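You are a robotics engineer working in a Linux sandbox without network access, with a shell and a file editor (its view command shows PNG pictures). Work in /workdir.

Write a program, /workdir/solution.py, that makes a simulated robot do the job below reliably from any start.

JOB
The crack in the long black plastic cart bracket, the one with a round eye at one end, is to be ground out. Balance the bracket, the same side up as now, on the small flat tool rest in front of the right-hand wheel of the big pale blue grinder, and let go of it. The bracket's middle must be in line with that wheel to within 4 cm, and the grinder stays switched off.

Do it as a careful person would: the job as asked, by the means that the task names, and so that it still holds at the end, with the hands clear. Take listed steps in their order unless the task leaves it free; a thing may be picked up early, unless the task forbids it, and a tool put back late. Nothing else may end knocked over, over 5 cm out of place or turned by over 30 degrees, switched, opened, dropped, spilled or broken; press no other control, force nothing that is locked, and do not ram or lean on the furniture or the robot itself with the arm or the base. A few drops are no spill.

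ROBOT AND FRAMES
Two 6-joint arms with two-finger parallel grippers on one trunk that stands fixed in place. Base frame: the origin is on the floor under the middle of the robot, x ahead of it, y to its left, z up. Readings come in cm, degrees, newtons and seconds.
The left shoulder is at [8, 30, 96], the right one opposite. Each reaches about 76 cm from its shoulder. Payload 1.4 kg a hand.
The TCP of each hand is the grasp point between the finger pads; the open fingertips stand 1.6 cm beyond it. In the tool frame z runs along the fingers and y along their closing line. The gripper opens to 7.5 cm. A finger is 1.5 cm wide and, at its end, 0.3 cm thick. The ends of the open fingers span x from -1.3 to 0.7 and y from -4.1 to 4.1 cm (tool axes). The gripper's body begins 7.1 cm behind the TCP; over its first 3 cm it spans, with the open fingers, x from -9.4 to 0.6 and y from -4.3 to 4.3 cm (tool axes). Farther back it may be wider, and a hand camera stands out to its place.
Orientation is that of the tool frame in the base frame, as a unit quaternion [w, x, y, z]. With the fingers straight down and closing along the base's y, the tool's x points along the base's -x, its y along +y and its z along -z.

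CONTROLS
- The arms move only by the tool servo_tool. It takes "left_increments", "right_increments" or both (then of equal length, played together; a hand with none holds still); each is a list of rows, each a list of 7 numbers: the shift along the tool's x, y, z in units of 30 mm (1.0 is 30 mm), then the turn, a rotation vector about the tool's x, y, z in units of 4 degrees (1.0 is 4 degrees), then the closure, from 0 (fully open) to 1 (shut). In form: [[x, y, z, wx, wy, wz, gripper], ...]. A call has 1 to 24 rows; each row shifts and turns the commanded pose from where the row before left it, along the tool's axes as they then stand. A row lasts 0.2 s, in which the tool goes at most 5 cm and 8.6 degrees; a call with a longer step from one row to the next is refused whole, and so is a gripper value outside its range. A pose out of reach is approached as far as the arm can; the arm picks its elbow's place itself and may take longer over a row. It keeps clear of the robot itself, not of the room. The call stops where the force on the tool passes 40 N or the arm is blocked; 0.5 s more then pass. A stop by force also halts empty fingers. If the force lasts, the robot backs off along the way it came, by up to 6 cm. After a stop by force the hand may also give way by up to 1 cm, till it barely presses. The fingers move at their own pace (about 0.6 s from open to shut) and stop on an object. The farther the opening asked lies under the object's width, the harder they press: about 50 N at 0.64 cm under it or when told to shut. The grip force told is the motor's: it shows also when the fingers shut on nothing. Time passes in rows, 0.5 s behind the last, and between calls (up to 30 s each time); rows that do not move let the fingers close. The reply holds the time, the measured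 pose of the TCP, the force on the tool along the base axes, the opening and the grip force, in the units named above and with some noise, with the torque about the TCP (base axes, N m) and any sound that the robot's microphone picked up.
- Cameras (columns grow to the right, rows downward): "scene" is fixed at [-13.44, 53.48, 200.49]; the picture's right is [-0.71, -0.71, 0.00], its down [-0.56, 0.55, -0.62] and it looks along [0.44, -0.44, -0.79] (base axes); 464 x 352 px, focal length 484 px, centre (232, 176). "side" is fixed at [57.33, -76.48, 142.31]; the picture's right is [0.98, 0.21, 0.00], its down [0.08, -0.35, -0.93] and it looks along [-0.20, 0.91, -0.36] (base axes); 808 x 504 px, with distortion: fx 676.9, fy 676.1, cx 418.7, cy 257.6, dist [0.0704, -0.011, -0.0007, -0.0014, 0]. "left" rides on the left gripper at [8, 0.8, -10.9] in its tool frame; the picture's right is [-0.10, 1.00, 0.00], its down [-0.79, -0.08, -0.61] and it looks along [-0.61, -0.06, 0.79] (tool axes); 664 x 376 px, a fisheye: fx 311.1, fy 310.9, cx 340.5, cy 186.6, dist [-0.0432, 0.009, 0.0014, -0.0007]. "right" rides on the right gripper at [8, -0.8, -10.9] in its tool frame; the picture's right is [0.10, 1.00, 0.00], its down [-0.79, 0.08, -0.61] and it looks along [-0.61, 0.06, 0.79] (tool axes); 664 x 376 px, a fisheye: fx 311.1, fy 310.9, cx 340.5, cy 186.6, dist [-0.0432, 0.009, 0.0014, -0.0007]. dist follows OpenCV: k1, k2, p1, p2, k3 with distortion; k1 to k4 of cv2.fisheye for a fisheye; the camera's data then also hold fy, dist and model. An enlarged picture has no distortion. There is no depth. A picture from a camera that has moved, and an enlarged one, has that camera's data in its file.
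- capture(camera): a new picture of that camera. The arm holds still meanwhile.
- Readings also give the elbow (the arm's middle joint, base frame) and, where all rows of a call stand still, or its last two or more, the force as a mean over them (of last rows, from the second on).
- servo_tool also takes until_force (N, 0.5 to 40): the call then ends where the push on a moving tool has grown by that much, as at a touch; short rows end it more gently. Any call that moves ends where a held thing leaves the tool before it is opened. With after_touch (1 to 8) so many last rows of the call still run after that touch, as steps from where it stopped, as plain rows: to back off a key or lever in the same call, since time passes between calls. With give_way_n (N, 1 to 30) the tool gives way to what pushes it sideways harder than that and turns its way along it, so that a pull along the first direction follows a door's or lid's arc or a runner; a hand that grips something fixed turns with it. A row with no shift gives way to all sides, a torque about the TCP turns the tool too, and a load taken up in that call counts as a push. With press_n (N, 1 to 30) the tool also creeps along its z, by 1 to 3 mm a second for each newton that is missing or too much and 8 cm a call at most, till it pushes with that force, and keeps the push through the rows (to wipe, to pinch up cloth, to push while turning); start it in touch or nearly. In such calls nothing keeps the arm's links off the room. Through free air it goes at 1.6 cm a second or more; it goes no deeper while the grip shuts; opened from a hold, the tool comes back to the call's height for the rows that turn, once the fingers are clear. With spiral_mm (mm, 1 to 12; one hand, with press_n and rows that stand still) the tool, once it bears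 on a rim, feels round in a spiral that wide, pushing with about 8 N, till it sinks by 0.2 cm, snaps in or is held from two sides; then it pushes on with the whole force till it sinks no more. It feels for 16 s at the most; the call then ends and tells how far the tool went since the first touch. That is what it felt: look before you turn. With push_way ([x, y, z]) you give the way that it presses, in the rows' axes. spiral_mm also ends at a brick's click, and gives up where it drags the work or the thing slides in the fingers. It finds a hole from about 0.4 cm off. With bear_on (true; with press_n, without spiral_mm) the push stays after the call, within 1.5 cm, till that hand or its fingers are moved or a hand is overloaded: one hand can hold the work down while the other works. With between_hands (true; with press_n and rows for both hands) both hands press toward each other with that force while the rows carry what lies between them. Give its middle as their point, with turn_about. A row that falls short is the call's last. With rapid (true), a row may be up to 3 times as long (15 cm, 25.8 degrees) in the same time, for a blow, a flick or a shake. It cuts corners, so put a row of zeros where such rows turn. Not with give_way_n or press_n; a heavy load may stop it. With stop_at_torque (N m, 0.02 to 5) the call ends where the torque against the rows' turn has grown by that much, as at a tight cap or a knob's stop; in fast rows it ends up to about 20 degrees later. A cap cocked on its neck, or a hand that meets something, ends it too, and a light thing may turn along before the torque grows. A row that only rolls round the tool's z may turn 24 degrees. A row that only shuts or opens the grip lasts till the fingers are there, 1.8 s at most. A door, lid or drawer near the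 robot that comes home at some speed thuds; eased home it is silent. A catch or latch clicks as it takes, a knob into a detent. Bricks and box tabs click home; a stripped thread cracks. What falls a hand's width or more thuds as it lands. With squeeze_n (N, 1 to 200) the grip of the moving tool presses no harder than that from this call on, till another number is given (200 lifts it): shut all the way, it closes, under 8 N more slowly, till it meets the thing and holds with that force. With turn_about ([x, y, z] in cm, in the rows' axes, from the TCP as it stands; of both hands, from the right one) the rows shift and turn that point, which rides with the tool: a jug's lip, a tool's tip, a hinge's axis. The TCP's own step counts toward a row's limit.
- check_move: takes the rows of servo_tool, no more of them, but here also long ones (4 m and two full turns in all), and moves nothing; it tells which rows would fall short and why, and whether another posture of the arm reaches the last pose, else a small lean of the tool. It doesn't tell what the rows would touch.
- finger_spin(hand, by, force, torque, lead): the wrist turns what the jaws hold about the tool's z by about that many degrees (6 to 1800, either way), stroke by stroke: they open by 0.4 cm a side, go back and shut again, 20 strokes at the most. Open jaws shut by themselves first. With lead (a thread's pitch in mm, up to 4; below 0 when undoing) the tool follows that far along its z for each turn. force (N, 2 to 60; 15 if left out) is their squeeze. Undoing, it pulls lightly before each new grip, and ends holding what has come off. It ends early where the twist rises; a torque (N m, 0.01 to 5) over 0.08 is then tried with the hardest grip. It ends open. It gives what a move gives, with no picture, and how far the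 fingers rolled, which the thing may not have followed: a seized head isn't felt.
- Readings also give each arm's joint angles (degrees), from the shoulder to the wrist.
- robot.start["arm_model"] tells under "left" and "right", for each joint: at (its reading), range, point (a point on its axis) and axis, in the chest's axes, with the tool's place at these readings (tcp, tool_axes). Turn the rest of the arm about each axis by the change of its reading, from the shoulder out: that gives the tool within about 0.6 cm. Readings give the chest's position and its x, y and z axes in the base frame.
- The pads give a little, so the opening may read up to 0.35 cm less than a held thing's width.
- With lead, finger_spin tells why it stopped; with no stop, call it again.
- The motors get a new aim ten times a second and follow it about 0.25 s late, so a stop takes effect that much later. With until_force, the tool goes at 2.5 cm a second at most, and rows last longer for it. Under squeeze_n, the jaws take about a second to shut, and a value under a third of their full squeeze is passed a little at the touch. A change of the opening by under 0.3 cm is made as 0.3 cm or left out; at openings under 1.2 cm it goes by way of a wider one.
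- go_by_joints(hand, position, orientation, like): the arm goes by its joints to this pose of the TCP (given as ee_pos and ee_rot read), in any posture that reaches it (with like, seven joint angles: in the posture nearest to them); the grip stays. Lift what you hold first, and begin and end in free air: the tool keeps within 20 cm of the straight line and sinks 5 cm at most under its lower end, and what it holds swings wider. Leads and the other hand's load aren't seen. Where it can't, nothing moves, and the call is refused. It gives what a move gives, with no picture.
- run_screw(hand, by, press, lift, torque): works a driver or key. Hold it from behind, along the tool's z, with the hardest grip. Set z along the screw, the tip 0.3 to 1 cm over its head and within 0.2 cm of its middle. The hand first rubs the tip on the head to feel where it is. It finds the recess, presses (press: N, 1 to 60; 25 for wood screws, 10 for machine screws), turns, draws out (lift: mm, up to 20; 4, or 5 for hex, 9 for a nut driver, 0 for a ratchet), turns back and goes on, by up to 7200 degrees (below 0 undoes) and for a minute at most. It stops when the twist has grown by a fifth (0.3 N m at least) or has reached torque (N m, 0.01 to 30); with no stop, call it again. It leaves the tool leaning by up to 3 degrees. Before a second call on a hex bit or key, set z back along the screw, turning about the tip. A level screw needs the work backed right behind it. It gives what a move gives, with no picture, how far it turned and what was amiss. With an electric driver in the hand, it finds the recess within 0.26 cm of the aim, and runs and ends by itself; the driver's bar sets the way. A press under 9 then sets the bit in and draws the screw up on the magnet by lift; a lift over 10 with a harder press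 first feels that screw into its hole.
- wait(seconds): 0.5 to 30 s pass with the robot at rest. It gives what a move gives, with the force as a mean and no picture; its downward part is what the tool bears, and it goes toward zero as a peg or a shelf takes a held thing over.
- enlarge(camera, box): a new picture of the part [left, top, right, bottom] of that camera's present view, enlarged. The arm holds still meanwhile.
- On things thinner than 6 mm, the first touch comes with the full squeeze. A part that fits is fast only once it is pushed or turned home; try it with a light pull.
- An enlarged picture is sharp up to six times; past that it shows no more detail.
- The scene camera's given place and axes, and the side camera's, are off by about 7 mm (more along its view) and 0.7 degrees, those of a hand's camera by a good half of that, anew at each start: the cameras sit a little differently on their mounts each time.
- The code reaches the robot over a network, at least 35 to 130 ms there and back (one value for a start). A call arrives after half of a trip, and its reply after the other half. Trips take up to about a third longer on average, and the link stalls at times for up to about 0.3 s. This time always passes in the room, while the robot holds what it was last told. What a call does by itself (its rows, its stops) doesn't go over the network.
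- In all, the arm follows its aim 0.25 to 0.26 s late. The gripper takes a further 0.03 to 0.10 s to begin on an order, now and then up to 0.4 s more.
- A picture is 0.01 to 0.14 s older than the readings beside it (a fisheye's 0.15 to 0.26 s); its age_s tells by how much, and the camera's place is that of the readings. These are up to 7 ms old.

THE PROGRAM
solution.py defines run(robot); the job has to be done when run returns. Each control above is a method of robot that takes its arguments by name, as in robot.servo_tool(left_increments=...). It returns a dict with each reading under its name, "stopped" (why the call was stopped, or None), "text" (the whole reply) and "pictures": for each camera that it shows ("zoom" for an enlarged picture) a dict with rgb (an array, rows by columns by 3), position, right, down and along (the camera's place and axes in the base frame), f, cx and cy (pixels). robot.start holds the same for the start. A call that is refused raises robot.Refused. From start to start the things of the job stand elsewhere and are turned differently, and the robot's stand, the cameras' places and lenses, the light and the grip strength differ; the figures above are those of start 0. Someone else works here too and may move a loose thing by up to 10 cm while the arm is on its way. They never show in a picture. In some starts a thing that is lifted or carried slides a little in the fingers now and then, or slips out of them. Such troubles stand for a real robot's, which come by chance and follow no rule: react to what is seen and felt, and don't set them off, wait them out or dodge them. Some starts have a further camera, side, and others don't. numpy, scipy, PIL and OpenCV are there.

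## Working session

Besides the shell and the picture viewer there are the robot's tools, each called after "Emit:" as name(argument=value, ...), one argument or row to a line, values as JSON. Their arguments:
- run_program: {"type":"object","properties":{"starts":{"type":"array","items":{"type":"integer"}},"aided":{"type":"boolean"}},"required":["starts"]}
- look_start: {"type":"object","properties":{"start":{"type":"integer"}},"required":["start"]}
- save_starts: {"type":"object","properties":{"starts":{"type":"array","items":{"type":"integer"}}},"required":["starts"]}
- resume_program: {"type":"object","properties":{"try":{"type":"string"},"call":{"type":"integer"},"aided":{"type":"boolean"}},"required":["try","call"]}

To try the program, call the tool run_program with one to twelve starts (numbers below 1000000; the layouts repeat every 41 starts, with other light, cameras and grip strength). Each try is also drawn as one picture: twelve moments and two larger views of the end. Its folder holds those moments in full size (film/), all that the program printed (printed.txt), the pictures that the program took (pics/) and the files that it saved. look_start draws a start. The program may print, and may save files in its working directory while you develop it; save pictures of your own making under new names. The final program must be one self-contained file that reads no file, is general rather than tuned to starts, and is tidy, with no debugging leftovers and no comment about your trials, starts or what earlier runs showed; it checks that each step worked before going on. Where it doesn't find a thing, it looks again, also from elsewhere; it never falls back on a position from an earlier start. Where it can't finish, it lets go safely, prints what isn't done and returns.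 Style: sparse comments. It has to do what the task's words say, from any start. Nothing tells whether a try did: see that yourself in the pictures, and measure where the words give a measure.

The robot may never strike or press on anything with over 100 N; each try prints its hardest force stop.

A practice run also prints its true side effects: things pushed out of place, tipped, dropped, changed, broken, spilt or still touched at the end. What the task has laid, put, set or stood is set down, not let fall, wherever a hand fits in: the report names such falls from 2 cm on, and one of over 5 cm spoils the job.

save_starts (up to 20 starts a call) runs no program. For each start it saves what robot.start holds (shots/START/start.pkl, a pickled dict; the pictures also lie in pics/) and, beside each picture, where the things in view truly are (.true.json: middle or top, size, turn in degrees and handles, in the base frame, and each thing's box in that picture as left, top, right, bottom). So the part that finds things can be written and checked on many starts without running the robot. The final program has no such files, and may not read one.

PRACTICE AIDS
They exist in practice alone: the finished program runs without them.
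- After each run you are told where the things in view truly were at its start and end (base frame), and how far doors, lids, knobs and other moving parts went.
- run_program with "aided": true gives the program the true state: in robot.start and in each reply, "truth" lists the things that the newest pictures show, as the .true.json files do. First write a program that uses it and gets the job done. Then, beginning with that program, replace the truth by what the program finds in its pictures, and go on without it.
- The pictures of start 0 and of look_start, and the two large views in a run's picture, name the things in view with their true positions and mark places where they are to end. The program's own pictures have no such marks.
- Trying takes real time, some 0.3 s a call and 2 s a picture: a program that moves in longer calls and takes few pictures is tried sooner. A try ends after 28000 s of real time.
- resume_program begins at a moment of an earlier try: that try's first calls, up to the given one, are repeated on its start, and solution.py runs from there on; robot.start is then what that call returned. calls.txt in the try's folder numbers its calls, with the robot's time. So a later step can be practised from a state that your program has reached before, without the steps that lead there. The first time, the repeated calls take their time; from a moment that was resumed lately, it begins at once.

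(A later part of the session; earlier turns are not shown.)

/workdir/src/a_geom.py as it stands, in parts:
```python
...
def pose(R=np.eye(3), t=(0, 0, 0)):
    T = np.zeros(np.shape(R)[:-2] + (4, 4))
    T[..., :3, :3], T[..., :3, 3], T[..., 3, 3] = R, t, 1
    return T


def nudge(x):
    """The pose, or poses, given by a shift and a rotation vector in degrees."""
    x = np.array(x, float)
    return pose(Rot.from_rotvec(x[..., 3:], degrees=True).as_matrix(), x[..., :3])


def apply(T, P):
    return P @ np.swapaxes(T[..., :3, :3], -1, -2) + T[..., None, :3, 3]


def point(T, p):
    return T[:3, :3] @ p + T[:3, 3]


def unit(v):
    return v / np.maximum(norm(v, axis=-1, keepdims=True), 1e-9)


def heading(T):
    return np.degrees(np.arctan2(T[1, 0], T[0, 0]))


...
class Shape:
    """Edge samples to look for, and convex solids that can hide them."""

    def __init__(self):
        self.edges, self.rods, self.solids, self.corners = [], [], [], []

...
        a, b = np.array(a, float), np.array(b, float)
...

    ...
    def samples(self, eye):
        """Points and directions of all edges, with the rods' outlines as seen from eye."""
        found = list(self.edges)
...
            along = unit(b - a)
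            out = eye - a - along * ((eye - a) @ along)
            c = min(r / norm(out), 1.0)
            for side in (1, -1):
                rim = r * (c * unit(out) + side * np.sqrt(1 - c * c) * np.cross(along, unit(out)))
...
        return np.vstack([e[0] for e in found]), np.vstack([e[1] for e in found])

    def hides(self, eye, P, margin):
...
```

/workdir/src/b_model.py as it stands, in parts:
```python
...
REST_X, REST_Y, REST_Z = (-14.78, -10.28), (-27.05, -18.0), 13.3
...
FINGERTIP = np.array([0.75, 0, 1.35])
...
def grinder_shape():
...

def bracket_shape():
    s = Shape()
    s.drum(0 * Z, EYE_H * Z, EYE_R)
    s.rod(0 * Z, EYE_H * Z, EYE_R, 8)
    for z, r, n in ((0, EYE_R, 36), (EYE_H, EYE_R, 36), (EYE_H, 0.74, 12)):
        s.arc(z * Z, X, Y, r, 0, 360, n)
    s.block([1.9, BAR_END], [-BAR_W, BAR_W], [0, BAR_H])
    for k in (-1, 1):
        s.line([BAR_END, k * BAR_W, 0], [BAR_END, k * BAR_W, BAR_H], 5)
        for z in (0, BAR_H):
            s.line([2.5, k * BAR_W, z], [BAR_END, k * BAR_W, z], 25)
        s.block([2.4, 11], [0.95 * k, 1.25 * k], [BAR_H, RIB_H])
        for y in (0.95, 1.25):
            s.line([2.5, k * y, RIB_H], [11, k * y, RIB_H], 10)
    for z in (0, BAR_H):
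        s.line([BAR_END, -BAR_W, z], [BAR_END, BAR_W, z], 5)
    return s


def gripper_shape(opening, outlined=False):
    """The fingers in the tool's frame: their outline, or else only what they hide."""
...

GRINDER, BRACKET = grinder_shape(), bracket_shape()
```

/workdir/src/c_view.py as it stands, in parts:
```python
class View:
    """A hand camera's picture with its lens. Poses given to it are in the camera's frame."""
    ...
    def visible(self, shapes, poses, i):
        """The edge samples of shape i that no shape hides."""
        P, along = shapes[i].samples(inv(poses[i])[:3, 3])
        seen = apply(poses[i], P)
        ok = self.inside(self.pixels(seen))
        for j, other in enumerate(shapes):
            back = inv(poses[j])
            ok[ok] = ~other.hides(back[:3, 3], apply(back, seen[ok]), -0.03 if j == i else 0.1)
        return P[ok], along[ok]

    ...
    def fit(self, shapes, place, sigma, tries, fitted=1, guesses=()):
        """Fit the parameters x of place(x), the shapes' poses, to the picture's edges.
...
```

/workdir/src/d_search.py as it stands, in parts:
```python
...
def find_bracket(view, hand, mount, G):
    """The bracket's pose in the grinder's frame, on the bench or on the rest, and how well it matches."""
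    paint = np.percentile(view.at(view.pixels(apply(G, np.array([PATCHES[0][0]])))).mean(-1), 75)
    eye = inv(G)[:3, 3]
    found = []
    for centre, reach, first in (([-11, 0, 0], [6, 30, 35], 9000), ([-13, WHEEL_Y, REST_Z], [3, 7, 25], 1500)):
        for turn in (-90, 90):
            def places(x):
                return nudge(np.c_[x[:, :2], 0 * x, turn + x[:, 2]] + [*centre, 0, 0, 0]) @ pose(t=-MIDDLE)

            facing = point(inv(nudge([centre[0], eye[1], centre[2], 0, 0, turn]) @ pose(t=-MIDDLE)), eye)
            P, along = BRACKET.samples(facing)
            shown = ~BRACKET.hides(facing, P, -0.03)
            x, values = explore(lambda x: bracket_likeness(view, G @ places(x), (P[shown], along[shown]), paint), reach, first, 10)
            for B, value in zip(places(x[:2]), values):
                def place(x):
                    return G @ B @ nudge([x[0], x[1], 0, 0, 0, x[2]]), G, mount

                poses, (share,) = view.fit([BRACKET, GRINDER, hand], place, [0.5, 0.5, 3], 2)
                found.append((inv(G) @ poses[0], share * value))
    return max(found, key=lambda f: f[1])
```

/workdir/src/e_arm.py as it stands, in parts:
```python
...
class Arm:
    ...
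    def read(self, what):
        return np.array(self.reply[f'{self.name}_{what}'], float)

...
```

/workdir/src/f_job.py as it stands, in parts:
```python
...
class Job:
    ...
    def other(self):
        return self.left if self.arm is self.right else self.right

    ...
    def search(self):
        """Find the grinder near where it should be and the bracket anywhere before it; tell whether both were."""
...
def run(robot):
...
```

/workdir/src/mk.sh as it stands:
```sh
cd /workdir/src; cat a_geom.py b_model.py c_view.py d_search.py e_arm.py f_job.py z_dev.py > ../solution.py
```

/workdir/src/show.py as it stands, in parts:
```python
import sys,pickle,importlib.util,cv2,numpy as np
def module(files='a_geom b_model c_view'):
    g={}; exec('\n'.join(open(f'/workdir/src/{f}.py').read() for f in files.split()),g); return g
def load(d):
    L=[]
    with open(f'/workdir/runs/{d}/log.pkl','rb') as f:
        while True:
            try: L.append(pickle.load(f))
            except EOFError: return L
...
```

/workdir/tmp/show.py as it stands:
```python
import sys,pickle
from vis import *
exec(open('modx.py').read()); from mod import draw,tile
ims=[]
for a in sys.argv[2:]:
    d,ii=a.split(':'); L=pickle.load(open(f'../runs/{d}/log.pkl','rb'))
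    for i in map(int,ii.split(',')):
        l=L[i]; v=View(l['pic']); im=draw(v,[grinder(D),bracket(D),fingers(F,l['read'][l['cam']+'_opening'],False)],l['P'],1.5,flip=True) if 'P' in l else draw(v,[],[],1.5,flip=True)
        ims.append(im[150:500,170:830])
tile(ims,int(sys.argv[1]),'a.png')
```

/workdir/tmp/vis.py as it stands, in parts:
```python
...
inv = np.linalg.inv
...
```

View /workdir/tmp/a.png

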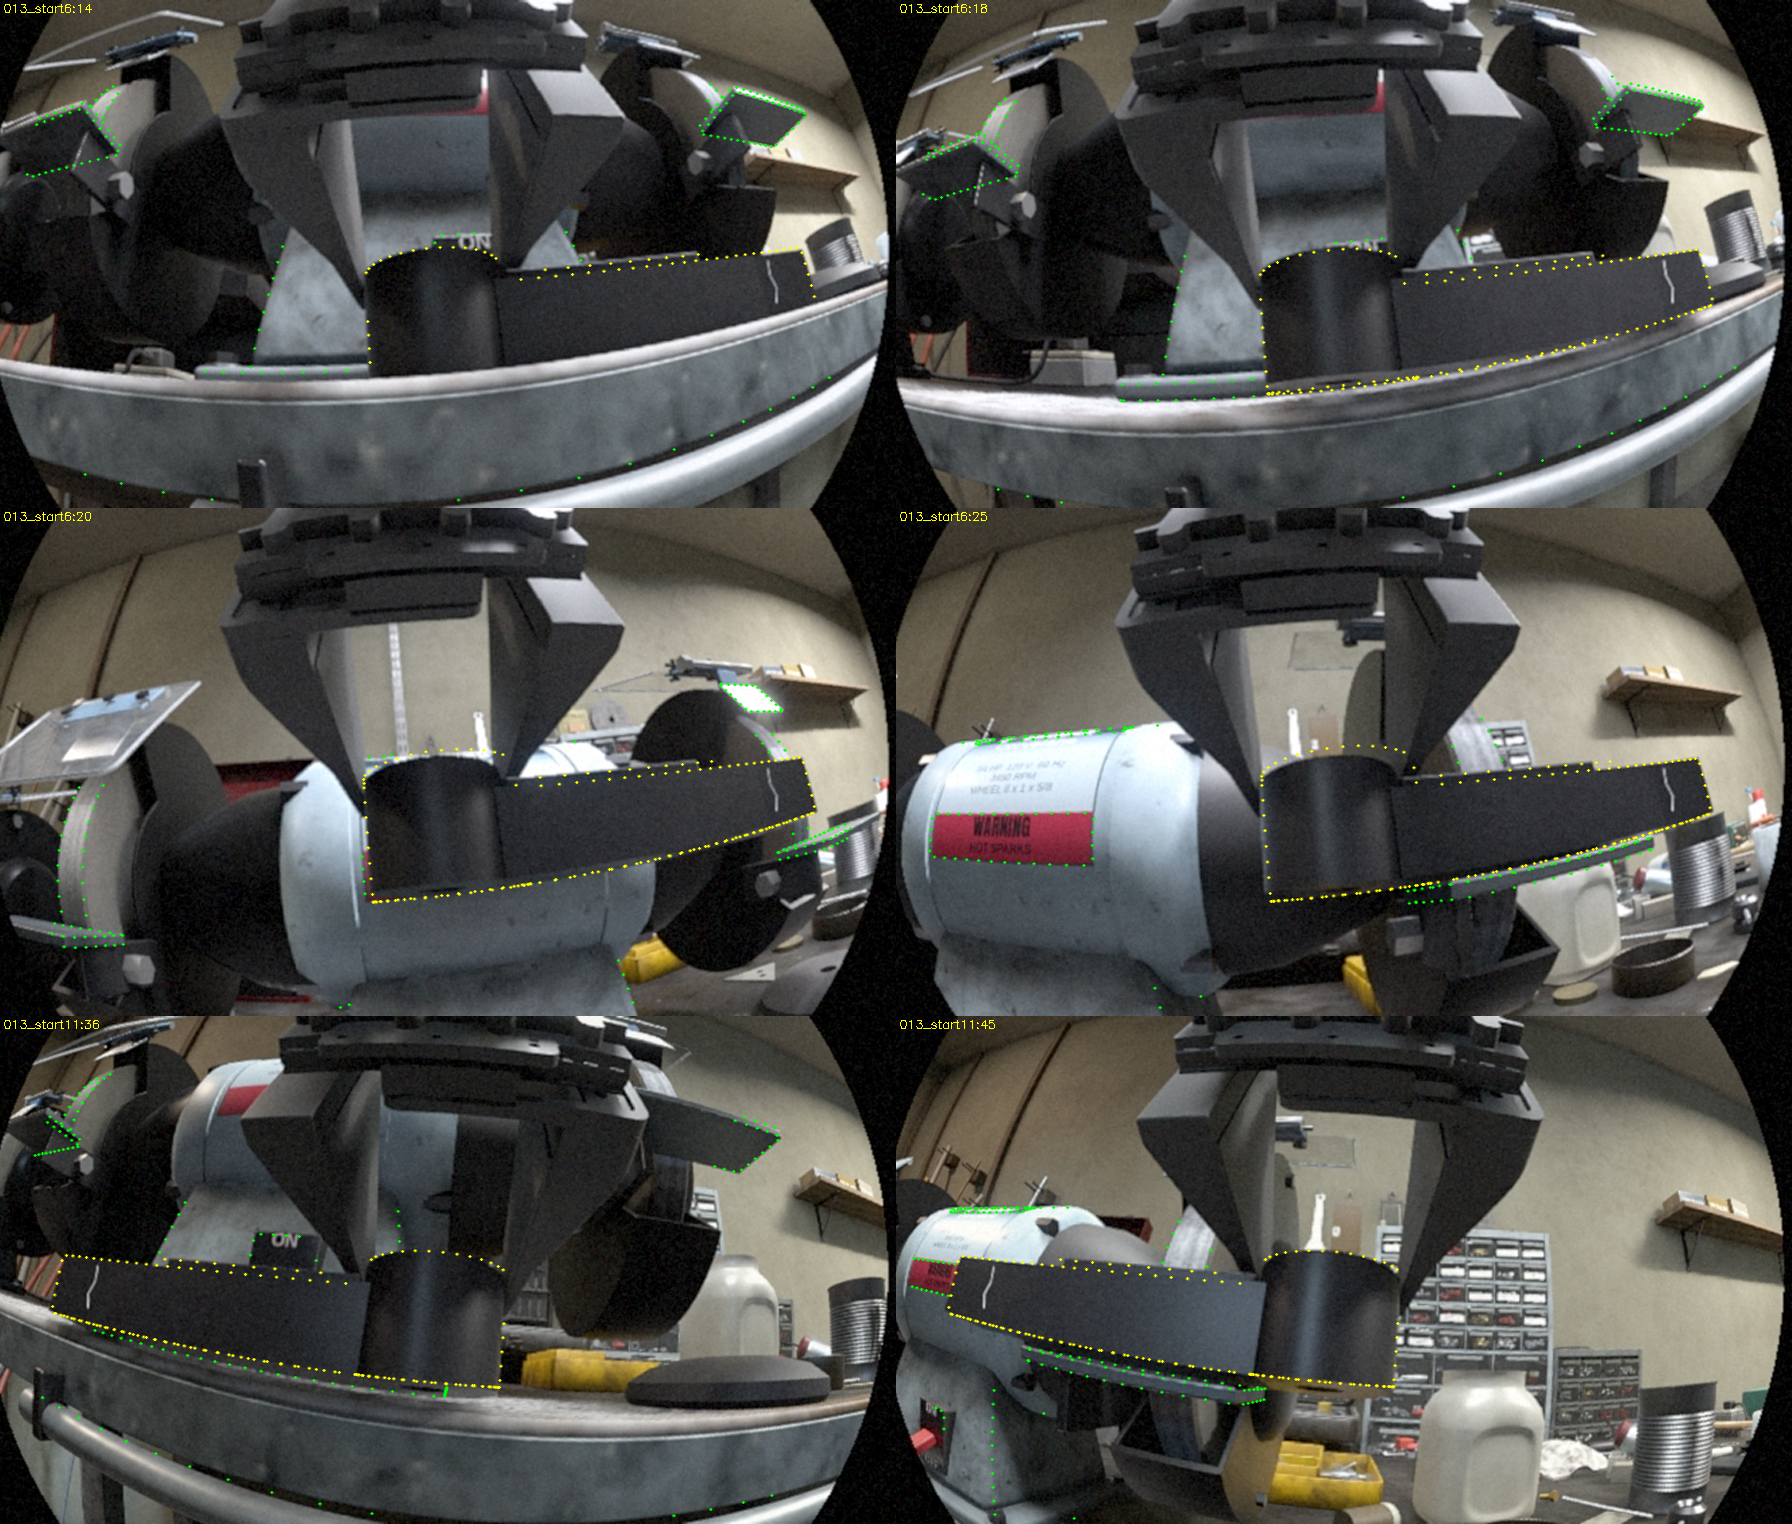

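```bash
cd /workdir/src; python3 - <<'E'
s=open('a_geom.py').read()
s=s.replace('''    def __init__(self):
        self.edges, self.rods, self.solids, self.corners = [], [], [], []
''','''    def __init__(self, plain=False):
        self.plain = plain
        self.edges, self.rods, self.solids, self.corners = [], [], [], []
''')
s=s.replace('''"""Edge samples to look for, and convex solids that can hide them."""''','''"""Edge samples to look for, and convex solids that can hide them. Of a plain shape only the silhouette counts."""''')
s=s.replace('''        return np.vstack([e[0] for e in found]), np.vstack([e[1] for e in found])
''','''        P, along = (np.vstack(part) for part in zip(*found))
        shown = ~self.hides(eye, P, -0.03)
        if self.plain:
            beside = 0.01 * unit(np.cross(along, P - eye))
            shown &= ~np.all([self.hides(eye, eye + 3 * (P + k * beside - eye), 0) for k in (-1, 1)], 0)
        return P[shown], along[shown]
''')
s=s.replace("Points and directions of all edges, with the rods' outlines as seen from eye.","Points and directions of the edges that show from eye.")
open('a_geom.py','w').write(s)
s=open('b_model.py').read()
s=s.replace("def bracket_shape():\n    s = Shape()","def bracket_shape(plain):\n    s = Shape(plain)")
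s=s.replace("GRINDER, BRACKET = grinder_shape(), bracket_shape()","GRINDER, BRACKET, SILHOUETTE = grinder_shape(), bracket_shape(False), bracket_shape(True)")
open('b_model.py','w').write(s)
s=open('c_view.py').read()
s=s.replace('''            back = inv(poses[j])
            ok[ok] = ~other.hides(back[:3, 3], apply(back, seen[ok]), -0.03 if j == i else 0.1)
''','''            if j != i:
                back = inv(poses[j])
                ok[ok] = ~other.hides(back[:3, 3], apply(back, seen[ok]), 0.1)
''')
open('c_view.py','w').write(s)
s=open('d_search.py').read()
s=s.replace('''            P, along = BRACKET.samples(facing)
            shown = ~BRACKET.hides(facing, P, -0.03)
''','''            outline = BRACKET.samples(facing)
''').replace("(P[shown], along[shown])","outline")
open('d_search.py','w').write(s)
E
cat > t9.py <<'E'
# replay of the tracking over logs: python3 t9.py OPTIONS run...
from show import *
import glob,os,time,re
from multiprocessing import Pool
np.set_printoptions(precision=2,suppress=True,linewidth=220)
globals().update(module('a_geom b_model c_view'))
O=dict(S='SILHOUETTE',sway=[.5]*3+[1.5]*3,slide=[.05,.1,.1,3,1,1],lie=[.1,.1,.5],v=0,pivot=3.3,tries=6); O.update(eval('dict(%s)'%sys.argv[1]))
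S=eval(O['S'])
def tilts(d):
    return {int(l.split()[0]):float(m.group(1)) for l in open(f'../runs/{d}/notes.txt') if (m:=re.search(r'TRUE \[.*?\] -?\d+ (\d+)',l))}
def replay(d):
    L=load(d); held=None; E=[]; out=[]; TT=tilts(d); tool=None
    for i,l in enumerate(L):
        if 'base' not in l or l['B'] is None: continue
        M=l['mount']; T=l['base']@l['reading']
        if l['stack'][0] in('survey','locate') or len(l['found'])==1 or tool is None:
            if len(l['P'])<3: continue
            tool=inv(l['P'][0])@M; br=inv(l['P'][0])@l['P'][1]; held=None
        else:
            tool=pose(fix[:3,:3]@T[:3,:3],T[:3,3]+fix[:3,3]); G=M@inv(tool); v=View(l['pic']); hand=gripper_shape(l['opening'])
            if l['held'] is None:
                if held is not None: held=None; br=nudge([*br[:2,3],0 if br[2,3]<6 else REST_Z,0,0,heading(br)])
                def place(x):
                    g=nudge(x[:6])@G; return g,g@br@nudge([x[6],x[7],0,0,0,x[8]]),M
                (G,B,_),f=v.fit([GRINDER,S,hand],place,O['sway']+O['lie'],O['tries'],fitted=2)
            else:
                if held is None: held=lastheld
                pv=pose(t=O['pivot']*Z)
                (B,_,_),fb=v.fit([S,GRINDER,hand],lambda x:(M@held@pv@nudge(x)@inv(pv),G,M),O['slide'],O['tries'])
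                (G,_,_),fg=v.fit([GRINDER,S,hand],lambda x:(nudge(x)@G,B,M),O['sway'],O['tries']); f=np.r_[fg,fb]; held=inv(M)@B
            tool=inv(G)@M; br=inv(G)@B; lastheld=inv(M)@B
            e=point(br,[7.7,0,1.9])-point(l['B'],[7.7,0,1.9]); tilt=np.degrees(np.arccos(min(1,br[2,2])))
            E.append([held is not None,*e,(heading(br)-heading(l['B'])+180)%360-180,tilt-TT[i],*f])
            out.append('%d %s %s e%s tip %s roll %.0f tilt %.0f/%d'%(i,l['stack'][0][:5],f,np.array(E[-1][1:5]),point(inv(br)@tool,FINGERTIP),np.degrees(br[2,1]),tilt,TT[i]))
        fix=pose(tool[:3,:3]@T[:3,:3].T,tool[:3,3]-T[:3,3])
    return d,np.array(E),out
runs=[os.path.basename(d) for d in sorted(sum([glob.glob('../runs/'+a) for a in sys.argv[2:]],[]))]
A=[]
for d,E,out in Pool(2).imap(replay,runs):
    if O['v']>1: print('\n'.join(out))
    A.append(E)
    if O['v']: print(d,*['%s max %s minshare %s'%(n,np.abs(E[E[:,0]==h,1:6]).max(0).round(1),E[E[:,0]==h,6:].min(0)) for n,h in (('lying',0),('held',1)) if (E[:,0]==h).any()])
A=np.vstack(A); print(sys.argv[1],*['%s rms %s'%(n,np.sqrt((A[A[:,0]==h,1:6]**2).mean(0))) for n,h in (('lying',0),('held',1))])
E
time python3 t9.py "v=1" '012*' '013*'
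```

```text
012_start15 lying max [0.2 0.1 0.1 1.1 0. ] minshare [0.69 0.69] held max [0.4 0.1 0.2 1.1 3.3] minshare [0.69 0.73]
012_start20 lying max [0.2 0.1 0.1 1.3 0. ] minshare [0.68 0.71] held max [0.4 0.2 0.2 1.8 5.9] minshare [0.73 0.72]
012_start23 lying max [0.3 0.2 0.1 1.3 0. ] minshare [0.66 0.74] held max [0.4 0.2 0.3 1.1 4. ] minshare [0.69 0.7 ]
012_start3 lying max [0.4 0.3 0.1 1.  0. ] minshare [0.66 0.66] held max [0.4 0.2 0.1 1.2 2.5] minshare [0.74 0.73]
012_start7 lying max [0.4 0.1 0.1 1.5 0. ] minshare [0.61 0.7 ] held max [1.1 0.4 0.8 4.7 5.1] minshare [0.59 0.62]
012_start9 lying max [0.3 0.2 0.  1.8 0. ] minshare [0.66 0.62] held max [0.3 0.2 0.2 1.8 2.1] minshare [0.69 0.69]
013_start10 lying max [0.4 0.2 0.1 1.3 0. ] minshare [0.71 0.68] held max [0.7 0.4 0.3 5.3 2.2] minshare [0.71 0.72]
013_start11 lying max [ 2.   0.6  0.1  2.5 10. ] minshare [0.6 0.6] held max [0.9 0.4 0.3 2.8 4.9] minshare [0.71 0.65]
013_start12 lying max [0.7 0.2 0.1 3.  0. ] minshare [0.67 0.65] held max [0.3 0.3 0.2 0.9 5.3] minshare [0.74 0.68]
013_start2 lying max [0.2 0.1 0.1 1.1 0. ] minshare [0.66 0.77] held max [0.3 0.2 0.2 1.2 2.5] minshare [0.71 0.66]
013_start5 lying max [0.6 0.3 0.1 1.2 0. ] minshare [0.67 0.69] held max [0.7 0.5 0.1 1.7 5.3] minshare [0.72 0.72]
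013_start6 lying max [0.3 0.1 0.1 0.7 0. ] minshare [0.67 0.73] held max [0.6 0.2 0.2 1.7 2.5] minshare [0.7  0.75]
v=1 lying rms [0.38 0.15 0.03 0.82 0.76] held rms [0.29 0.14 0.12 1.29 2.21]
real	0m50.116s
user	1m36.634s
sys	0m0.397s
```

```bash
cd /workdir/src; wc -l *.py; cat a_geom.py b_model.py c_view.py
```

```text
  107 a_geom.py
  105 b_model.py
  114 c_view.py
  109 d_search.py
   95 e_arm.py
  267 f_job.py
    8 n.py
   31 show.py
   17 t1.py
   17 t2.py
   11 t3.py
   35 t4.py
   20 t5.py
   15 t6.py
   19 t7.py
   12 t8.py
   43 t9.py
   65 z_dev.py
 1090 total
"""Balance the cracked cart bracket on the tool rest of the big grinder's right-hand wheel.

The bracket is pinched lengthwise by the top of its eye. Every move is steered by fitting
outline models of the grinder and the bracket to the hand camera's picture. Lengths are in cm.
The grinder's frame lies on the bench under the middle of its motor, x away from the robot.
The bracket's frame lies under the middle of its eye, x toward its tail.
"""
from contextlib import suppress

import cv2
import numpy as np
from numpy.linalg import inv, norm
from scipy.spatial import ConvexHull
from scipy.spatial.transform import Rotation as Rot

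X, Y, Z = np.eye(3)


def pose(R=np.eye(3), t=(0, 0, 0)):
    T = np.zeros(np.shape(R)[:-2] + (4, 4))
    T[..., :3, :3], T[..., :3, 3], T[..., 3, 3] = R, t, 1
    return T


def nudge(x):
    """The pose, or poses, given by a shift and a rotation vector in degrees."""
    x = np.array(x, float)
    return pose(Rot.from_rotvec(x[..., 3:], degrees=True).as_matrix(), x[..., :3])


def apply(T, P):
    return P @ np.swapaxes(T[..., :3, :3], -1, -2) + T[..., None, :3, 3]


def point(T, p):
    return T[:3, :3] @ p + T[:3, 3]


def unit(v):
    return v / np.maximum(norm(v, axis=-1, keepdims=True), 1e-9)


def heading(T):
    return np.degrees(np.arctan2(T[1, 0], T[0, 0]))


def aim(tilt, azimuth=0.0):
    """Tool axes with level jaws, the fingers raised by tilt from straight down."""
    return Rot.from_euler('yz', [180 - tilt, azimuth], degrees=True).as_matrix()


class Shape:
    """Edge samples to look for, and convex solids that can hide them. Of a plain shape only the silhouette counts."""

    def __init__(self, plain=False):
        self.plain = plain
        self.edges, self.rods, self.solids, self.corners = [], [], [], []

    def line(self, a, b, n):
        a, b = np.array(a, float), np.array(b, float)
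        self.edges.append((np.linspace(a, b, 2 * n + 1)[1::2], np.tile(unit(b - a), (n, 1))))

    def arc(self, centre, u, v, r, start, end, n):
        a = np.radians(np.linspace(start, end, 2 * n + 1)[1::2, None])
        self.edges.append((centre + r * (np.cos(a) * u + np.sin(a) * v), np.cos(a) * v - np.sin(a) * u))

    def rod(self, a, b, r, n):
        self.rods.append((np.array(a, float), np.array(b, float), r, n))

    def solid(self, corners):
        self.corners.append(np.array(corners, float))
        self.solids.append(np.unique(ConvexHull(corners).equations.round(5), axis=0))

    def block(self, xs, ys, zs, T=np.eye(4)):
        self.solid(apply(T, np.array([[x, y, z] for x in xs for y in ys for z in zs], float)))

    def drum(self, a, b, r, far_r=None):
        turn = np.arange(24)[:, None] * np.pi / 12
        ring = np.cos(turn) * X + np.sin(turn) * np.cross(unit(b - a), X)
        self.solid(np.r_[a + r * ring, b + (far_r or r) * ring])

    def samples(self, eye):
        """Points and directions of the edges that show from eye."""
        found = list(self.edges)
        for a, b, r, n in self.rods:
            along = unit(b - a)
            out = eye - a - along * ((eye - a) @ along)
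            c = min(r / norm(out), 1.0)
            for side in (1, -1):
                rim = r * (c * unit(out) + side * np.sqrt(1 - c * c) * np.cross(along, unit(out)))
                found.append((np.linspace(a, b, 2 * n + 1)[1::2] + rim, np.tile(side * along, (n, 1))))
        P, along = (np.vstack(part) for part in zip(*found))
        shown = ~self.hides(eye, P, -0.03)
        if self.plain:
            beside = 0.01 * unit(np.cross(along, P - eye))
            shown &= ~np.all([self.hides(eye, eye + 3 * (P + k * beside - eye), 0) for k in (-1, 1)], 0)
        return P[shown], along[shown]

    def hides(self, eye, P, margin):
        hidden = np.zeros(len(P), bool)
        for faces in self.solids:
            rate = (P - eye) @ faces[:, :3].T
            rate[np.abs(rate) < 1e-9] = 1e-9
            t = (margin - faces[:, :3] @ eye - faces[:, 3]) / rate
            hidden |= np.where(rate < 0, t, 0).max(1).clip(0) < np.where(rate > 0, t, 1).min(1).clip(None, 1)
        return hidden


BENCH_HEIGHT = 90.0
AXLE = 16.2 * Z
MOTOR_R, WHEEL_R, WHEEL_Y = 8.21, 10.0, -22.5
REST_X, REST_Y, REST_Z = (-14.78, -10.28), (-27.05, -18.0), 13.3
EYE_R, EYE_H = 2.4, 3.8
BAR_W, BAR_H, BAR_END, RIB_H = 1.48, 2.82, 17.8, 3.15
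MIDDLE, BALANCE = 7.7 * X, 6.5 * X
FINGERTIP = np.array([0.75, 0, 1.35])


def on_drum(angle, y, r=MOTOR_R):
    a = np.radians(angle)
    return AXLE + y * Y + r * (np.sin(a) * Z - np.cos(a) * X)


def grinder_shape():
    s = Shape()
    s.drum(AXLE - 10.5 * Y, AXLE + 10.5 * Y, MOTOR_R)
    s.rod(AXLE - 9.4 * Y, AXLE + 9.4 * Y, MOTOR_R, 12)
    for k in (-1, 1):
        s.drum(AXLE + k * 10.5 * Y, AXLE + k * 20 * Y, 6.5, 4)
        s.drum(AXLE + (k * WHEEL_Y - 1.14) * Y, AXLE + (k * WHEEL_Y + 1.14) * Y, WHEEL_R)
        for side in (-1.14, 1.14):
            s.arc(AXLE + (k * WHEEL_Y + side) * Y, -X, Z, WHEEL_R, -15, 35, 10)

    # label
    for a, b in ((-7.8, 8.6), (51.2, 64.2), (93.7, 99.3)):
        for angle in (a, b):
            s.line(on_drum(angle, -5.41), on_drum(angle, 5.78), 12)
        for y in (-5.41, 5.78):
            s.arc(AXLE + y * Y, -X, Z, MOTOR_R, a, b, 4)

    # foot plate, pedestal and switch
    s.block([-9.7, 9.7], [-10.92, 10.92], [0, 0.78])
    s.solid([[i * x, j * y, z] for i in (-1, 1) for j in (-1, 1) for x, y, z in ((7.95, 9.02, 0.78), (6.32, 7.31, 10))])
    s.block([-8.58, -6], [-3.93, -0.07], [2.21, 7.02])
    paddle = nudge([-8.6, -2, 4.7, 0, -25, 0])
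    s.block([-2.42, 0], [-0.82, 0.82], [-0.31, 0.31], paddle)
    for k in (-1, 1):
        s.line([-9.7, -10.92, 0.39 + 0.39 * k], [-9.7, 10.92, 0.39 + 0.39 * k], 24)
        s.line([-9.7, 10.92 * k, 0], [0, 10.92 * k, 0], 8)
        s.line([-7.95, 9.02 * k, 0.78], [-6.32, 7.31 * k, 10], 10)
        s.line([-8.58, -2 + 1.93 * k, 2.21], [-8.58, -2 + 1.93 * k, 7.02], 6)
        s.line([-8.58, -3.93, 4.61 + 2.4 * k], [-8.58, -0.07, 4.61 + 2.4 * k], 5)
        s.line(point(paddle, [-2.42, 0.82 * k, 0.31]), point(paddle, [-0.6, 0.82 * k, 0.31]), 4)
        s.line(point(paddle, [-2.42, -0.82, 0.31 * k]), point(paddle, [-2.42, 0.82, 0.31 * k]), 3)

    # tool rests and spark deflector
    for xs, ys in ((REST_X, REST_Y), ((-14.56, -10.1), (18.05, 27.58))):
        zs = (REST_Z - 0.45, REST_Z)
        s.block(xs, ys, zs)
        for z in zs:
            for i in (0, 1):
                s.line([xs[i], ys[0], z], [xs[i], ys[1], z], 12)
                s.line([xs[0], ys[i], z], [xs[1], ys[i], z], 6)
    corners = [[x, WHEEL_Y + y, z] for x, y, z in ((-9.42, -2.48, 23.02), (-9.42, 2.48, 23.02), (-7.47, 2.48, 26.16), (-7.47, -2.48, 26.16))]
    for i in range(4):
        s.line(corners[i], corners[i - 1], 6)

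    # bench
    s.block([-15.7, 40], [-60, 60], [-3.57, -0.15])
    s.line([-15.7, -25, -3.57], [-15.7, 25, -3.57], 30)
    return s


def bracket_shape(plain):
    s = Shape(plain)
    s.drum(0 * Z, EYE_H * Z, EYE_R)
    s.rod(0 * Z, EYE_H * Z, EYE_R, 8)
    for z, r, n in ((0, EYE_R, 36), (EYE_H, EYE_R, 36), (EYE_H, 0.74, 12)):
        s.arc(z * Z, X, Y, r, 0, 360, n)
    s.block([1.9, BAR_END], [-BAR_W, BAR_W], [0, BAR_H])
    for k in (-1, 1):
        s.line([BAR_END, k * BAR_W, 0], [BAR_END, k * BAR_W, BAR_H], 5)
        for z in (0, BAR_H):
            s.line([2.5, k * BAR_W, z], [BAR_END, k * BAR_W, z], 25)
        s.block([2.4, 11], [0.95 * k, 1.25 * k], [BAR_H, RIB_H])
        for y in (0.95, 1.25):
            s.line([2.5, k * y, RIB_H], [11, k * y, RIB_H], 10)
    for z in (0, BAR_H):
        s.line([BAR_END, -BAR_W, z], [BAR_END, BAR_W, z], 5)
    return s


def gripper_shape(opening, outlined=False):
    """The fingers in the tool's frame: their outline, or else only what they hide."""
    s = Shape()
    for k in (-1, 1):
        y = k * opening / 2
        outer = [[0.77, y + k * t, z] for t, z in ((0.16, 1.23), (0.56, -1.1), (0.8, -1.8), (2.25, -5.3))]
        back = [[x, y, z] for x, z in ((-0.66, 1.4), (-1.63, 0.4), (-2.75, -1.4), (-3.65, -3))]
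        if outlined:
            for path, counts in (([[0.77, y, 1.23]] + outer, (4, 10, 2, 10)), (back, (5, 6, 4))):
                for a, b, n in zip(path, path[1:], counts):
                    s.line(a, b, n)
        else:
            s.solid(outer + back + [[0.77, y, 1.23]] + [[x, y + k * t, -6.3] for x in (0.77, -6) for t in (0, 2.4)])
    if not outlined:
        s.block([-9.4, 1], [-6.5, 6.5], [-10, -6])
    return s


GRINDER, BRACKET, SILHOUETTE = grinder_shape(), bracket_shape(False), bracket_shape(True)



class View:
    """A hand camera's picture with its lens. Poses given to it are in the camera's frame."""

    def __init__(self, picture):
        self.picture = picture
        self.pose = pose(np.c_[picture['right'], picture['down'], picture['along']], picture['position'])
        self.image = np.log(cv2.GaussianBlur(picture['rgb'].astype(np.float32), (0, 0), 0.8) + 20)
        self.fisheye = picture.get('model') == 'fisheye'
        self.covered = np.zeros(self.image.shape[:2], np.uint8)

    def pixels(self, P):
        p = self.picture
        x, y, z = P[..., 0], P[..., 1], P[..., 2]
        if self.fisheye:
            r = np.maximum(np.hypot(x, y), 1e-9)
            a = np.arctan2(r, z)
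            k = a * np.polyval([*p['dist'][::-1], 1], np.minimum(a * a, 2)) / r
        else:
            k = 1 / np.maximum(z, 1e-3)
        return np.stack([x * k * p['f'] + p['cx'] - 0.5, y * k * p.get('fy', p['f']) + p['cy'] - 0.5], -1)

    def at(self, uv, image=None):
        uv = uv.astype(np.float32)
        image = self.image if image is None else image
        return cv2.remap(image, uv[..., 0], uv[..., 1], cv2.INTER_LINEAR, borderMode=cv2.BORDER_REPLICATE)

    def inside(self, uv):
        p, (height, width) = self.picture, self.image.shape[:2]
        ok = (uv > 3).all(-1) & (uv < [width - 4, height - 4]).all(-1)
        return ok & (norm(uv - [p['cx'], p['cy']], axis=-1) < p['f']) if self.fisheye else ok

    def cover(self, hand, mount):
        """Mark the part of the picture that the fingers take up."""
        for corners in hand.corners[:2]:
            cv2.fillConvexPoly(self.covered, cv2.convexHull(self.pixels(apply(mount, corners)).astype(np.int32)), 1)

    def mean_over(self, uv, values, neutral):
        """The mean of each row of values, those on the fingers or outside the picture counted as neutral."""
        return np.where(self.inside(uv) & (self.at(uv, self.covered) == 0), values, neutral).mean(1)

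    def visible(self, shapes, poses, i):
        """The edge samples of shape i that no shape hides."""
        P, along = shapes[i].samples(inv(poses[i])[:3, 3])
        seen = apply(poses[i], P)
        ok = self.inside(self.pixels(seen))
        for j, other in enumerate(shapes):
            if j != i:
                back = inv(poses[j])
                ok[ok] = ~other.hides(back[:3, 3], apply(back, seen[ok]), 0.1)
        return P[ok], along[ok]

    def across(self, P, ahead):
        uv = self.pixels(P)
        return uv, unit(self.pixels(ahead) - uv)[..., ::-1] * [1, -1]

    def contrast(self, poses, outline, width):
        """How well an outline follows the picture's edges at each of these poses."""
        P, along = outline
        uv, normal = self.across(apply(poses, P), apply(poses, P + 0.05 * along))
        steps = width * normal, width * normal[..., ::-1] * [1, -1]
        over, beside = (np.abs(self.at(uv + step) - self.at(uv - step)).mean(-1) for step in steps)
        return self.mean_over(uv, np.maximum(over - beside, 0) / (over + 0.25), 0.15)

    def edges_near(self, uv, normal, reach):
        """The strongest picture edges across each sample: their offsets in pixels and their weights."""
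        s = np.arange(-reach - 1, reach + 1.1, 0.5)
        line = uv[:, None] + s[:, None] * normal[:, None]
        along = normal[:, None, ::-1] * [1, -1]
        profile = np.mean([self.at(line + k * along) for k in range(-2, 3)], 0)
        slope = np.sqrt(np.mean((profile[:, 4:] - profile[:, :-4]) ** 2, -1)) / 2
        a, b, c = slope[:, :-2], slope[:, 1:-1], slope[:, 2:]
        peak = np.where((b > a) & (b >= c), b, 0)
        offset = s[3:-3] + 0.25 * (a - c) / np.minimum(a - 2 * b + c, -1e-9) * (peak > 0)
        best = np.argsort(-peak, 1)[:, :5]
        peak, offset = np.take_along_axis(peak, best, 1), np.take_along_axis(offset, best, 1)
        return offset, peak ** 2 / (peak ** 2 + 0.05 ** 2)

    def refine(self, shapes, fitted, place, sigma, x, spreads):
        for spread in spreads:
            seen = [self.visible(shapes, place(x), i) for i in range(fitted)]
            owner = np.concatenate([np.full(len(P), i) for i, (P, _) in enumerate(seen)])
            if len(owner) < 10:
                return x, np.zeros(fitted)

            def points(x, ahead=0.0):
                return np.vstack([apply(T, P + ahead * along) for T, (P, along) in zip(place(x), seen)])

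            uv, normal = self.across(points(x), points(x, 0.05))
            offset, strength = self.edges_near(uv, normal, int(2.5 * spread + 1))
            J = np.stack([((self.pixels(points(x + 0.01 * e)) - uv) * normal).sum(1) / 0.01 for e in np.eye(len(x))], 1)
            first = x
            for _ in range(6):
                miss = offset - (J @ (x - first))[:, None]
                w = strength * np.exp(-0.5 * (miss / spread) ** 2)
                w /= w.sum(1, keepdims=True) + 0.15
                H = J.T @ (J * w.sum(1)[:, None]) / spread ** 2 + np.diag(sigma ** -2)
                x = x + np.linalg.solve(H, J.T @ (w * miss).sum(1) / spread ** 2 - x / sigma ** 2)
        return x, np.array([w[owner == i].sum() / max((owner == i).sum(), 30) for i in range(fitted)])

    def fit(self, shapes, place, sigma, tries, fitted=1, guesses=()):
        """Fit the parameters x of place(x), the shapes' poses, to the picture's edges.

        Only the first shapes are fitted; the others hide parts of them. sigma is how far x may be from zero.
        Returns the poses and the share of each fitted outline that was found.
        """
        sigma = np.array(sigma, float)
        spreads = 8, 5, 3, 2, 1.2, 1
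        fits = [self.refine(shapes, fitted, place, sigma, x, spreads[1:]) for x in (0 * sigma, *guesses)]
        for x in np.random.default_rng(0).normal(size=(tries, len(sigma))) * sigma:
            fits.append(self.refine(shapes, fitted, place, sigma, x, spreads))
        x, shares = max(fits, key=lambda fit: fit[1].mean() - 0.001 * norm(fit[0] / sigma) ** 2)
        return place(x), shares
```

```bash
cd /workdir/src; cat d_search.py e_arm.py
```

```text
def explore(score, reach, first, keep):
    """Good parameter sets within +-reach and their scores, the best first, by a random search that narrows down."""
    rng = np.random.default_rng(0)
    reach = np.array(reach, float)
    x = rng.uniform(-1, 1, (first, len(reach))) * reach
    value = np.concatenate([score(part) for part in np.array_split(x, first // 2000 + 1)])
    x = x[np.argsort(-value)[:keep]]
    for scatter in (0.12, 0.08, 0.05, 0.03, 0.02):
        trials = np.clip(x[:, None] + rng.normal(size=(keep, 60, len(reach))) * reach * scatter, -reach, reach)
        trials[:, 0] = x
        values = score(trials.reshape(-1, len(reach))).reshape(keep, 60)
        x, value = trials[np.arange(keep), values.argmax(1)], values.max(1)
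    order = np.argsort(-value)
    return x[order], value[order]


def grinder_patches():
    """Points on the grinder with their log brightness and redness, relative to its pale blue paint, and a weight."""
    def drum(angles, ys, r=MOTOR_R):
        return [on_drum(a, y, r) for a in angles for y in ys]

    return (
        (drum((15, 27, 40), np.linspace(-9, 9, 7)) + drum((-20, -5, 10, 55), (-9.3, -7, 7, 9.3)), -0.1, 0, 2),
        (drum((-4, 1, 6), np.linspace(-4.8, 5.2, 7)), -1.0, 0.95, 2),
        (drum((-25, 0, 20), (-12.5, 12.5), 6.3) + drum((-25, 0, 20), (-17, 17), 5.3), -1.4, 0.05, 1),
        (drum((-5, 10, 25), (WHEEL_Y, -WHEEL_Y), WHEEL_R), -0.2, 0.03, 0.7),
        (drum((-65, -50, -35), (WHEEL_Y, -WHEEL_Y), 11.6), -1.7, 0.05, 0.5),
        ([[-7.5, y, z] for y in (-6, -5, 1.5, 4, 6) for z in (3.5, 6)], -0.5, -0.04, 0.7),
        ([[-8.6, y, z] for y in (-3.3, -0.7) for z in (5.5, 6.5)], -1.6, 0.05, 0.7),
        ([[-10.4, y, 4.2] for y in (-2.3, -1.7)], -0.5, 0.95, 0.4),
    )


PATCHES = grinder_patches()


def grinder_likeness(view, poses):
    """How well the picture's colours match the grinder at each of these poses."""
    colour = np.dstack([view.image.mean(2), view.image[..., 0] - view.image[..., 1]])
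    total, paint = 1, None
    for points, brightness, redness, weight in PATCHES:
        uv = view.pixels(apply(poses, np.array(points, float)))
        seen = view.at(uv, colour)
        if paint is None:
            paint = np.percentile(seen, 70, axis=1, keepdims=True)
        miss = (seen - paint - [brightness, redness]) / [0.45, 0.06 + 0.4 * redness]
        total = total * (0.1 + view.mean_over(uv, np.exp(-0.5 * (miss ** 2).sum(-1)), 0.3)) ** weight
    return total


def bracket_likeness(view, poses, outline, paint):
    """How well the picture shows this outline round an even inside, darker than the paint, at each of these poses."""
    uv = view.pixels(apply(poses, np.linspace([-1.6, 0, 1], [17, 0, 1], 24)))
    core = view.at(uv).mean(-1)
    shade = np.median(core, 1, keepdims=True)
    even = view.mean_over(uv, np.exp(-0.5 * ((core - shade) / 0.3) ** 2), 0.5)
    width = 0.3 * view.picture['f'] / norm(poses[:, :3, 3], axis=1)
    return view.contrast(poses, outline, width[:, None, None]) * even * np.clip((paint - shade[:, 0]) / 0.5, 0.1, 1)


def settle_grinder(view, hand, mount, rough):
    """The grinder's pose near a rough one, and the share of its outline that was found."""
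    P, along = view.visible([GRINDER, hand], (rough, mount), 0)
    if len(P) < 100:
        return rough, 0
    front = point(rough, on_drum(0, 0))
    axes = np.eye(6)
    axes[2, :3] = unit(front)

    def place(x):
        return nudge(x @ axes + [*front, 0, 0, 0]) @ pose(t=-front) @ rough, mount

    reach = np.array([2, 2, 8, 7, 14, 7])
    guesses = explore(lambda x: view.contrast(place(x)[0], (P[::2], along[::2]), 3), reach, 30000, 30)[0]
    (G, _), (share,) = view.fit([GRINDER, hand], place, reach / 2, 0, guesses=guesses[:12])
    return G, share


def guess_grinder(view):
    """The grinder's rough pose, searched for by its colours all over the bench."""
    def places(x):
        standing = nudge(np.c_[x[:, :3] + [70, 0, BENCH_HEIGHT], 0 * x[:, :2], x[:, 3]])
        return nudge(np.c_[0 * x[:, :3], x[:, 4], 0 * x[:, 4], x[:, 5]]) @ inv(view.pose) @ standing

    return places(explore(lambda x: grinder_likeness(view, places(x)), [20, 40, 2, 15, 5, 5], 40000, 30)[0])[0]


def find_bracket(view, hand, mount, G):
    """The bracket's pose in the grinder's frame, on the bench or on the rest, and how well it matches."""
    paint = np.percentile(view.at(view.pixels(apply(G, np.array([PATCHES[0][0]])))).mean(-1), 75)
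    eye = inv(G)[:3, 3]
    found = []
    for centre, reach, first in (([-11, 0, 0], [6, 30, 35], 9000), ([-13, WHEEL_Y, REST_Z], [3, 7, 25], 1500)):
        for turn in (-90, 90):
            def places(x):
                return nudge(np.c_[x[:, :2], 0 * x, turn + x[:, 2]] + [*centre, 0, 0, 0]) @ pose(t=-MIDDLE)

            facing = point(inv(nudge([centre[0], eye[1], centre[2], 0, 0, turn]) @ pose(t=-MIDDLE)), eye)
            outline = BRACKET.samples(facing)
            x, values = explore(lambda x: bracket_likeness(view, G @ places(x), outline, paint), reach, first, 10)
            for B, value in zip(places(x[:2]), values):
                def place(x):
                    return G @ B @ nudge([x[0], x[1], 0, 0, 0, x[2]]), G, mount

                poses, (share,) = view.fit([BRACKET, GRINDER, hand], place, [0.5, 0.5, 3], 2)
                found.append((inv(G) @ poses[0], share * value))
    return max(found, key=lambda f: f[1])


class Setback(Exception):
    pass


class Arm:
    """An arm with its camera. Its pose in the grinder's frame is the reading, corrected by the last picture."""

    def __init__(self, robot, name):
        self.robot, self.name, self.reply = robot, name, robot.start
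        self.side = 1 if name == 'left' else -1
        self.closure = 0.0
        self.base = self.fix = self.mount = None

    def read(self, what):
        return np.array(self.reply[f'{self.name}_{what}'], float)

    @property
    def reading(self):
        return pose(Rot.from_quat(np.roll(self.read('ee_rot'), -1)).as_matrix(), self.read('ee_pos'))

    @property
    def tool(self):
        T = self.base @ self.reading
        return pose(self.fix[:3, :3] @ T[:3, :3], T[:3, 3] + self.fix[:3, 3])

    @property
    def hand(self):
        return gripper_shape(self.read('opening'))

    @property
    def pinching(self):
        return self.closure == 1 and abs(self.read('opening') - 2 * EYE_R) < 0.7

    def sees(self, grinder):
        """Take note of the grinder's pose in the camera's frame."""
        tool = inv(grinder) @ self.mount
        if self.base is None:
            self.base = nudge([0, 0, 0, 0, 0, heading(tool @ inv(self.reading))])
        T = self.base @ self.reading
        self.fix = pose(tool[:3, :3] @ T[:3, :3].T, tool[:3, 3] - T[:3, 3])

    def way_to(self, target):
        """The shift and the turn to a pose in the grinder's frame, in the tool's present axes."""
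        axes = (self.base @ self.reading)[:3, :3]
        turn = Rot.from_matrix(self.tool[:3, :3].T @ target[:3, :3]).as_rotvec(degrees=True)
        return axes.T @ (target - self.tool)[:3, 3], turn

    def reaches(self, target):
        shift, turn = self.way_to(target)
        row = np.r_[shift / 3, turn / 4, self.closure].tolist()
        return 'fall short' not in self.robot.check_move(**{self.name + '_increments': [row]})['text']

    def play(self, rows, **options):
        rows = np.array(rows, float).tolist()
        for i in range(0, len(rows), 24):
            self.reply = self.robot.servo_tool(**{self.name + '_increments': rows[i:i + 24]}, **options)
            if self.reply['stopped']:
                raise Setback(f"the {self.name} arm {self.reply['stopped']}")

    def move(self, shift, turn, pace):
        n = int(max(1, np.ceil(norm(shift) / pace), np.ceil(norm(turn) / (2 * pace))))
        steps = [Rot.from_rotvec(-turn * i / n, degrees=True).apply(shift) / n for i in range(n)]
        self.play([[*step / 3, *turn / n / 4, self.closure] for step in steps] + [[0] * 6 + [self.closure]] * 2)

    def go(self, target, pace=2.5):
        self.move(*self.way_to(target), pace)

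    def go_near_body(self, place, axes):
        """Go to a pose in the base frame, by the readings alone."""
        step = inv(self.reading) @ pose(axes, place)
        self.move(step[:3, 3], Rot.from_matrix(step[:3, :3]).as_rotvec(degrees=True), 2.5)

    def park(self):
        place = [27, 32 * self.side, 102]
        if norm(self.read('ee_pos') - place) > 3:
            self.go_near_body(place, aim(30))

    def grip(self, closure, **options):
        self.closure = closure
        self.play([[0] * 6 + [closure]] * 5, **options)

    def view(self):
        view = View(self.robot.capture(camera=self.name)['pictures'][self.name])
        view.cover(self.hand, self.mount)
        return view

    def calibrate(self):
        """Find how the camera sits on the hand from the outline of the open fingers; return the share found."""
        view = View(self.robot.enlarge(camera=self.name, box=[160, 110, 520, 376])['pictures']['zoom'])
        nominal = inv(view.pose) @ self.reading
        fingers = gripper_shape(self.read('opening'), outlined=True)
        (self.mount,), (share,) = view.fit([fingers], lambda x: [nudge(x) @ nominal], [0.3] * 6, 20)
        return share
```

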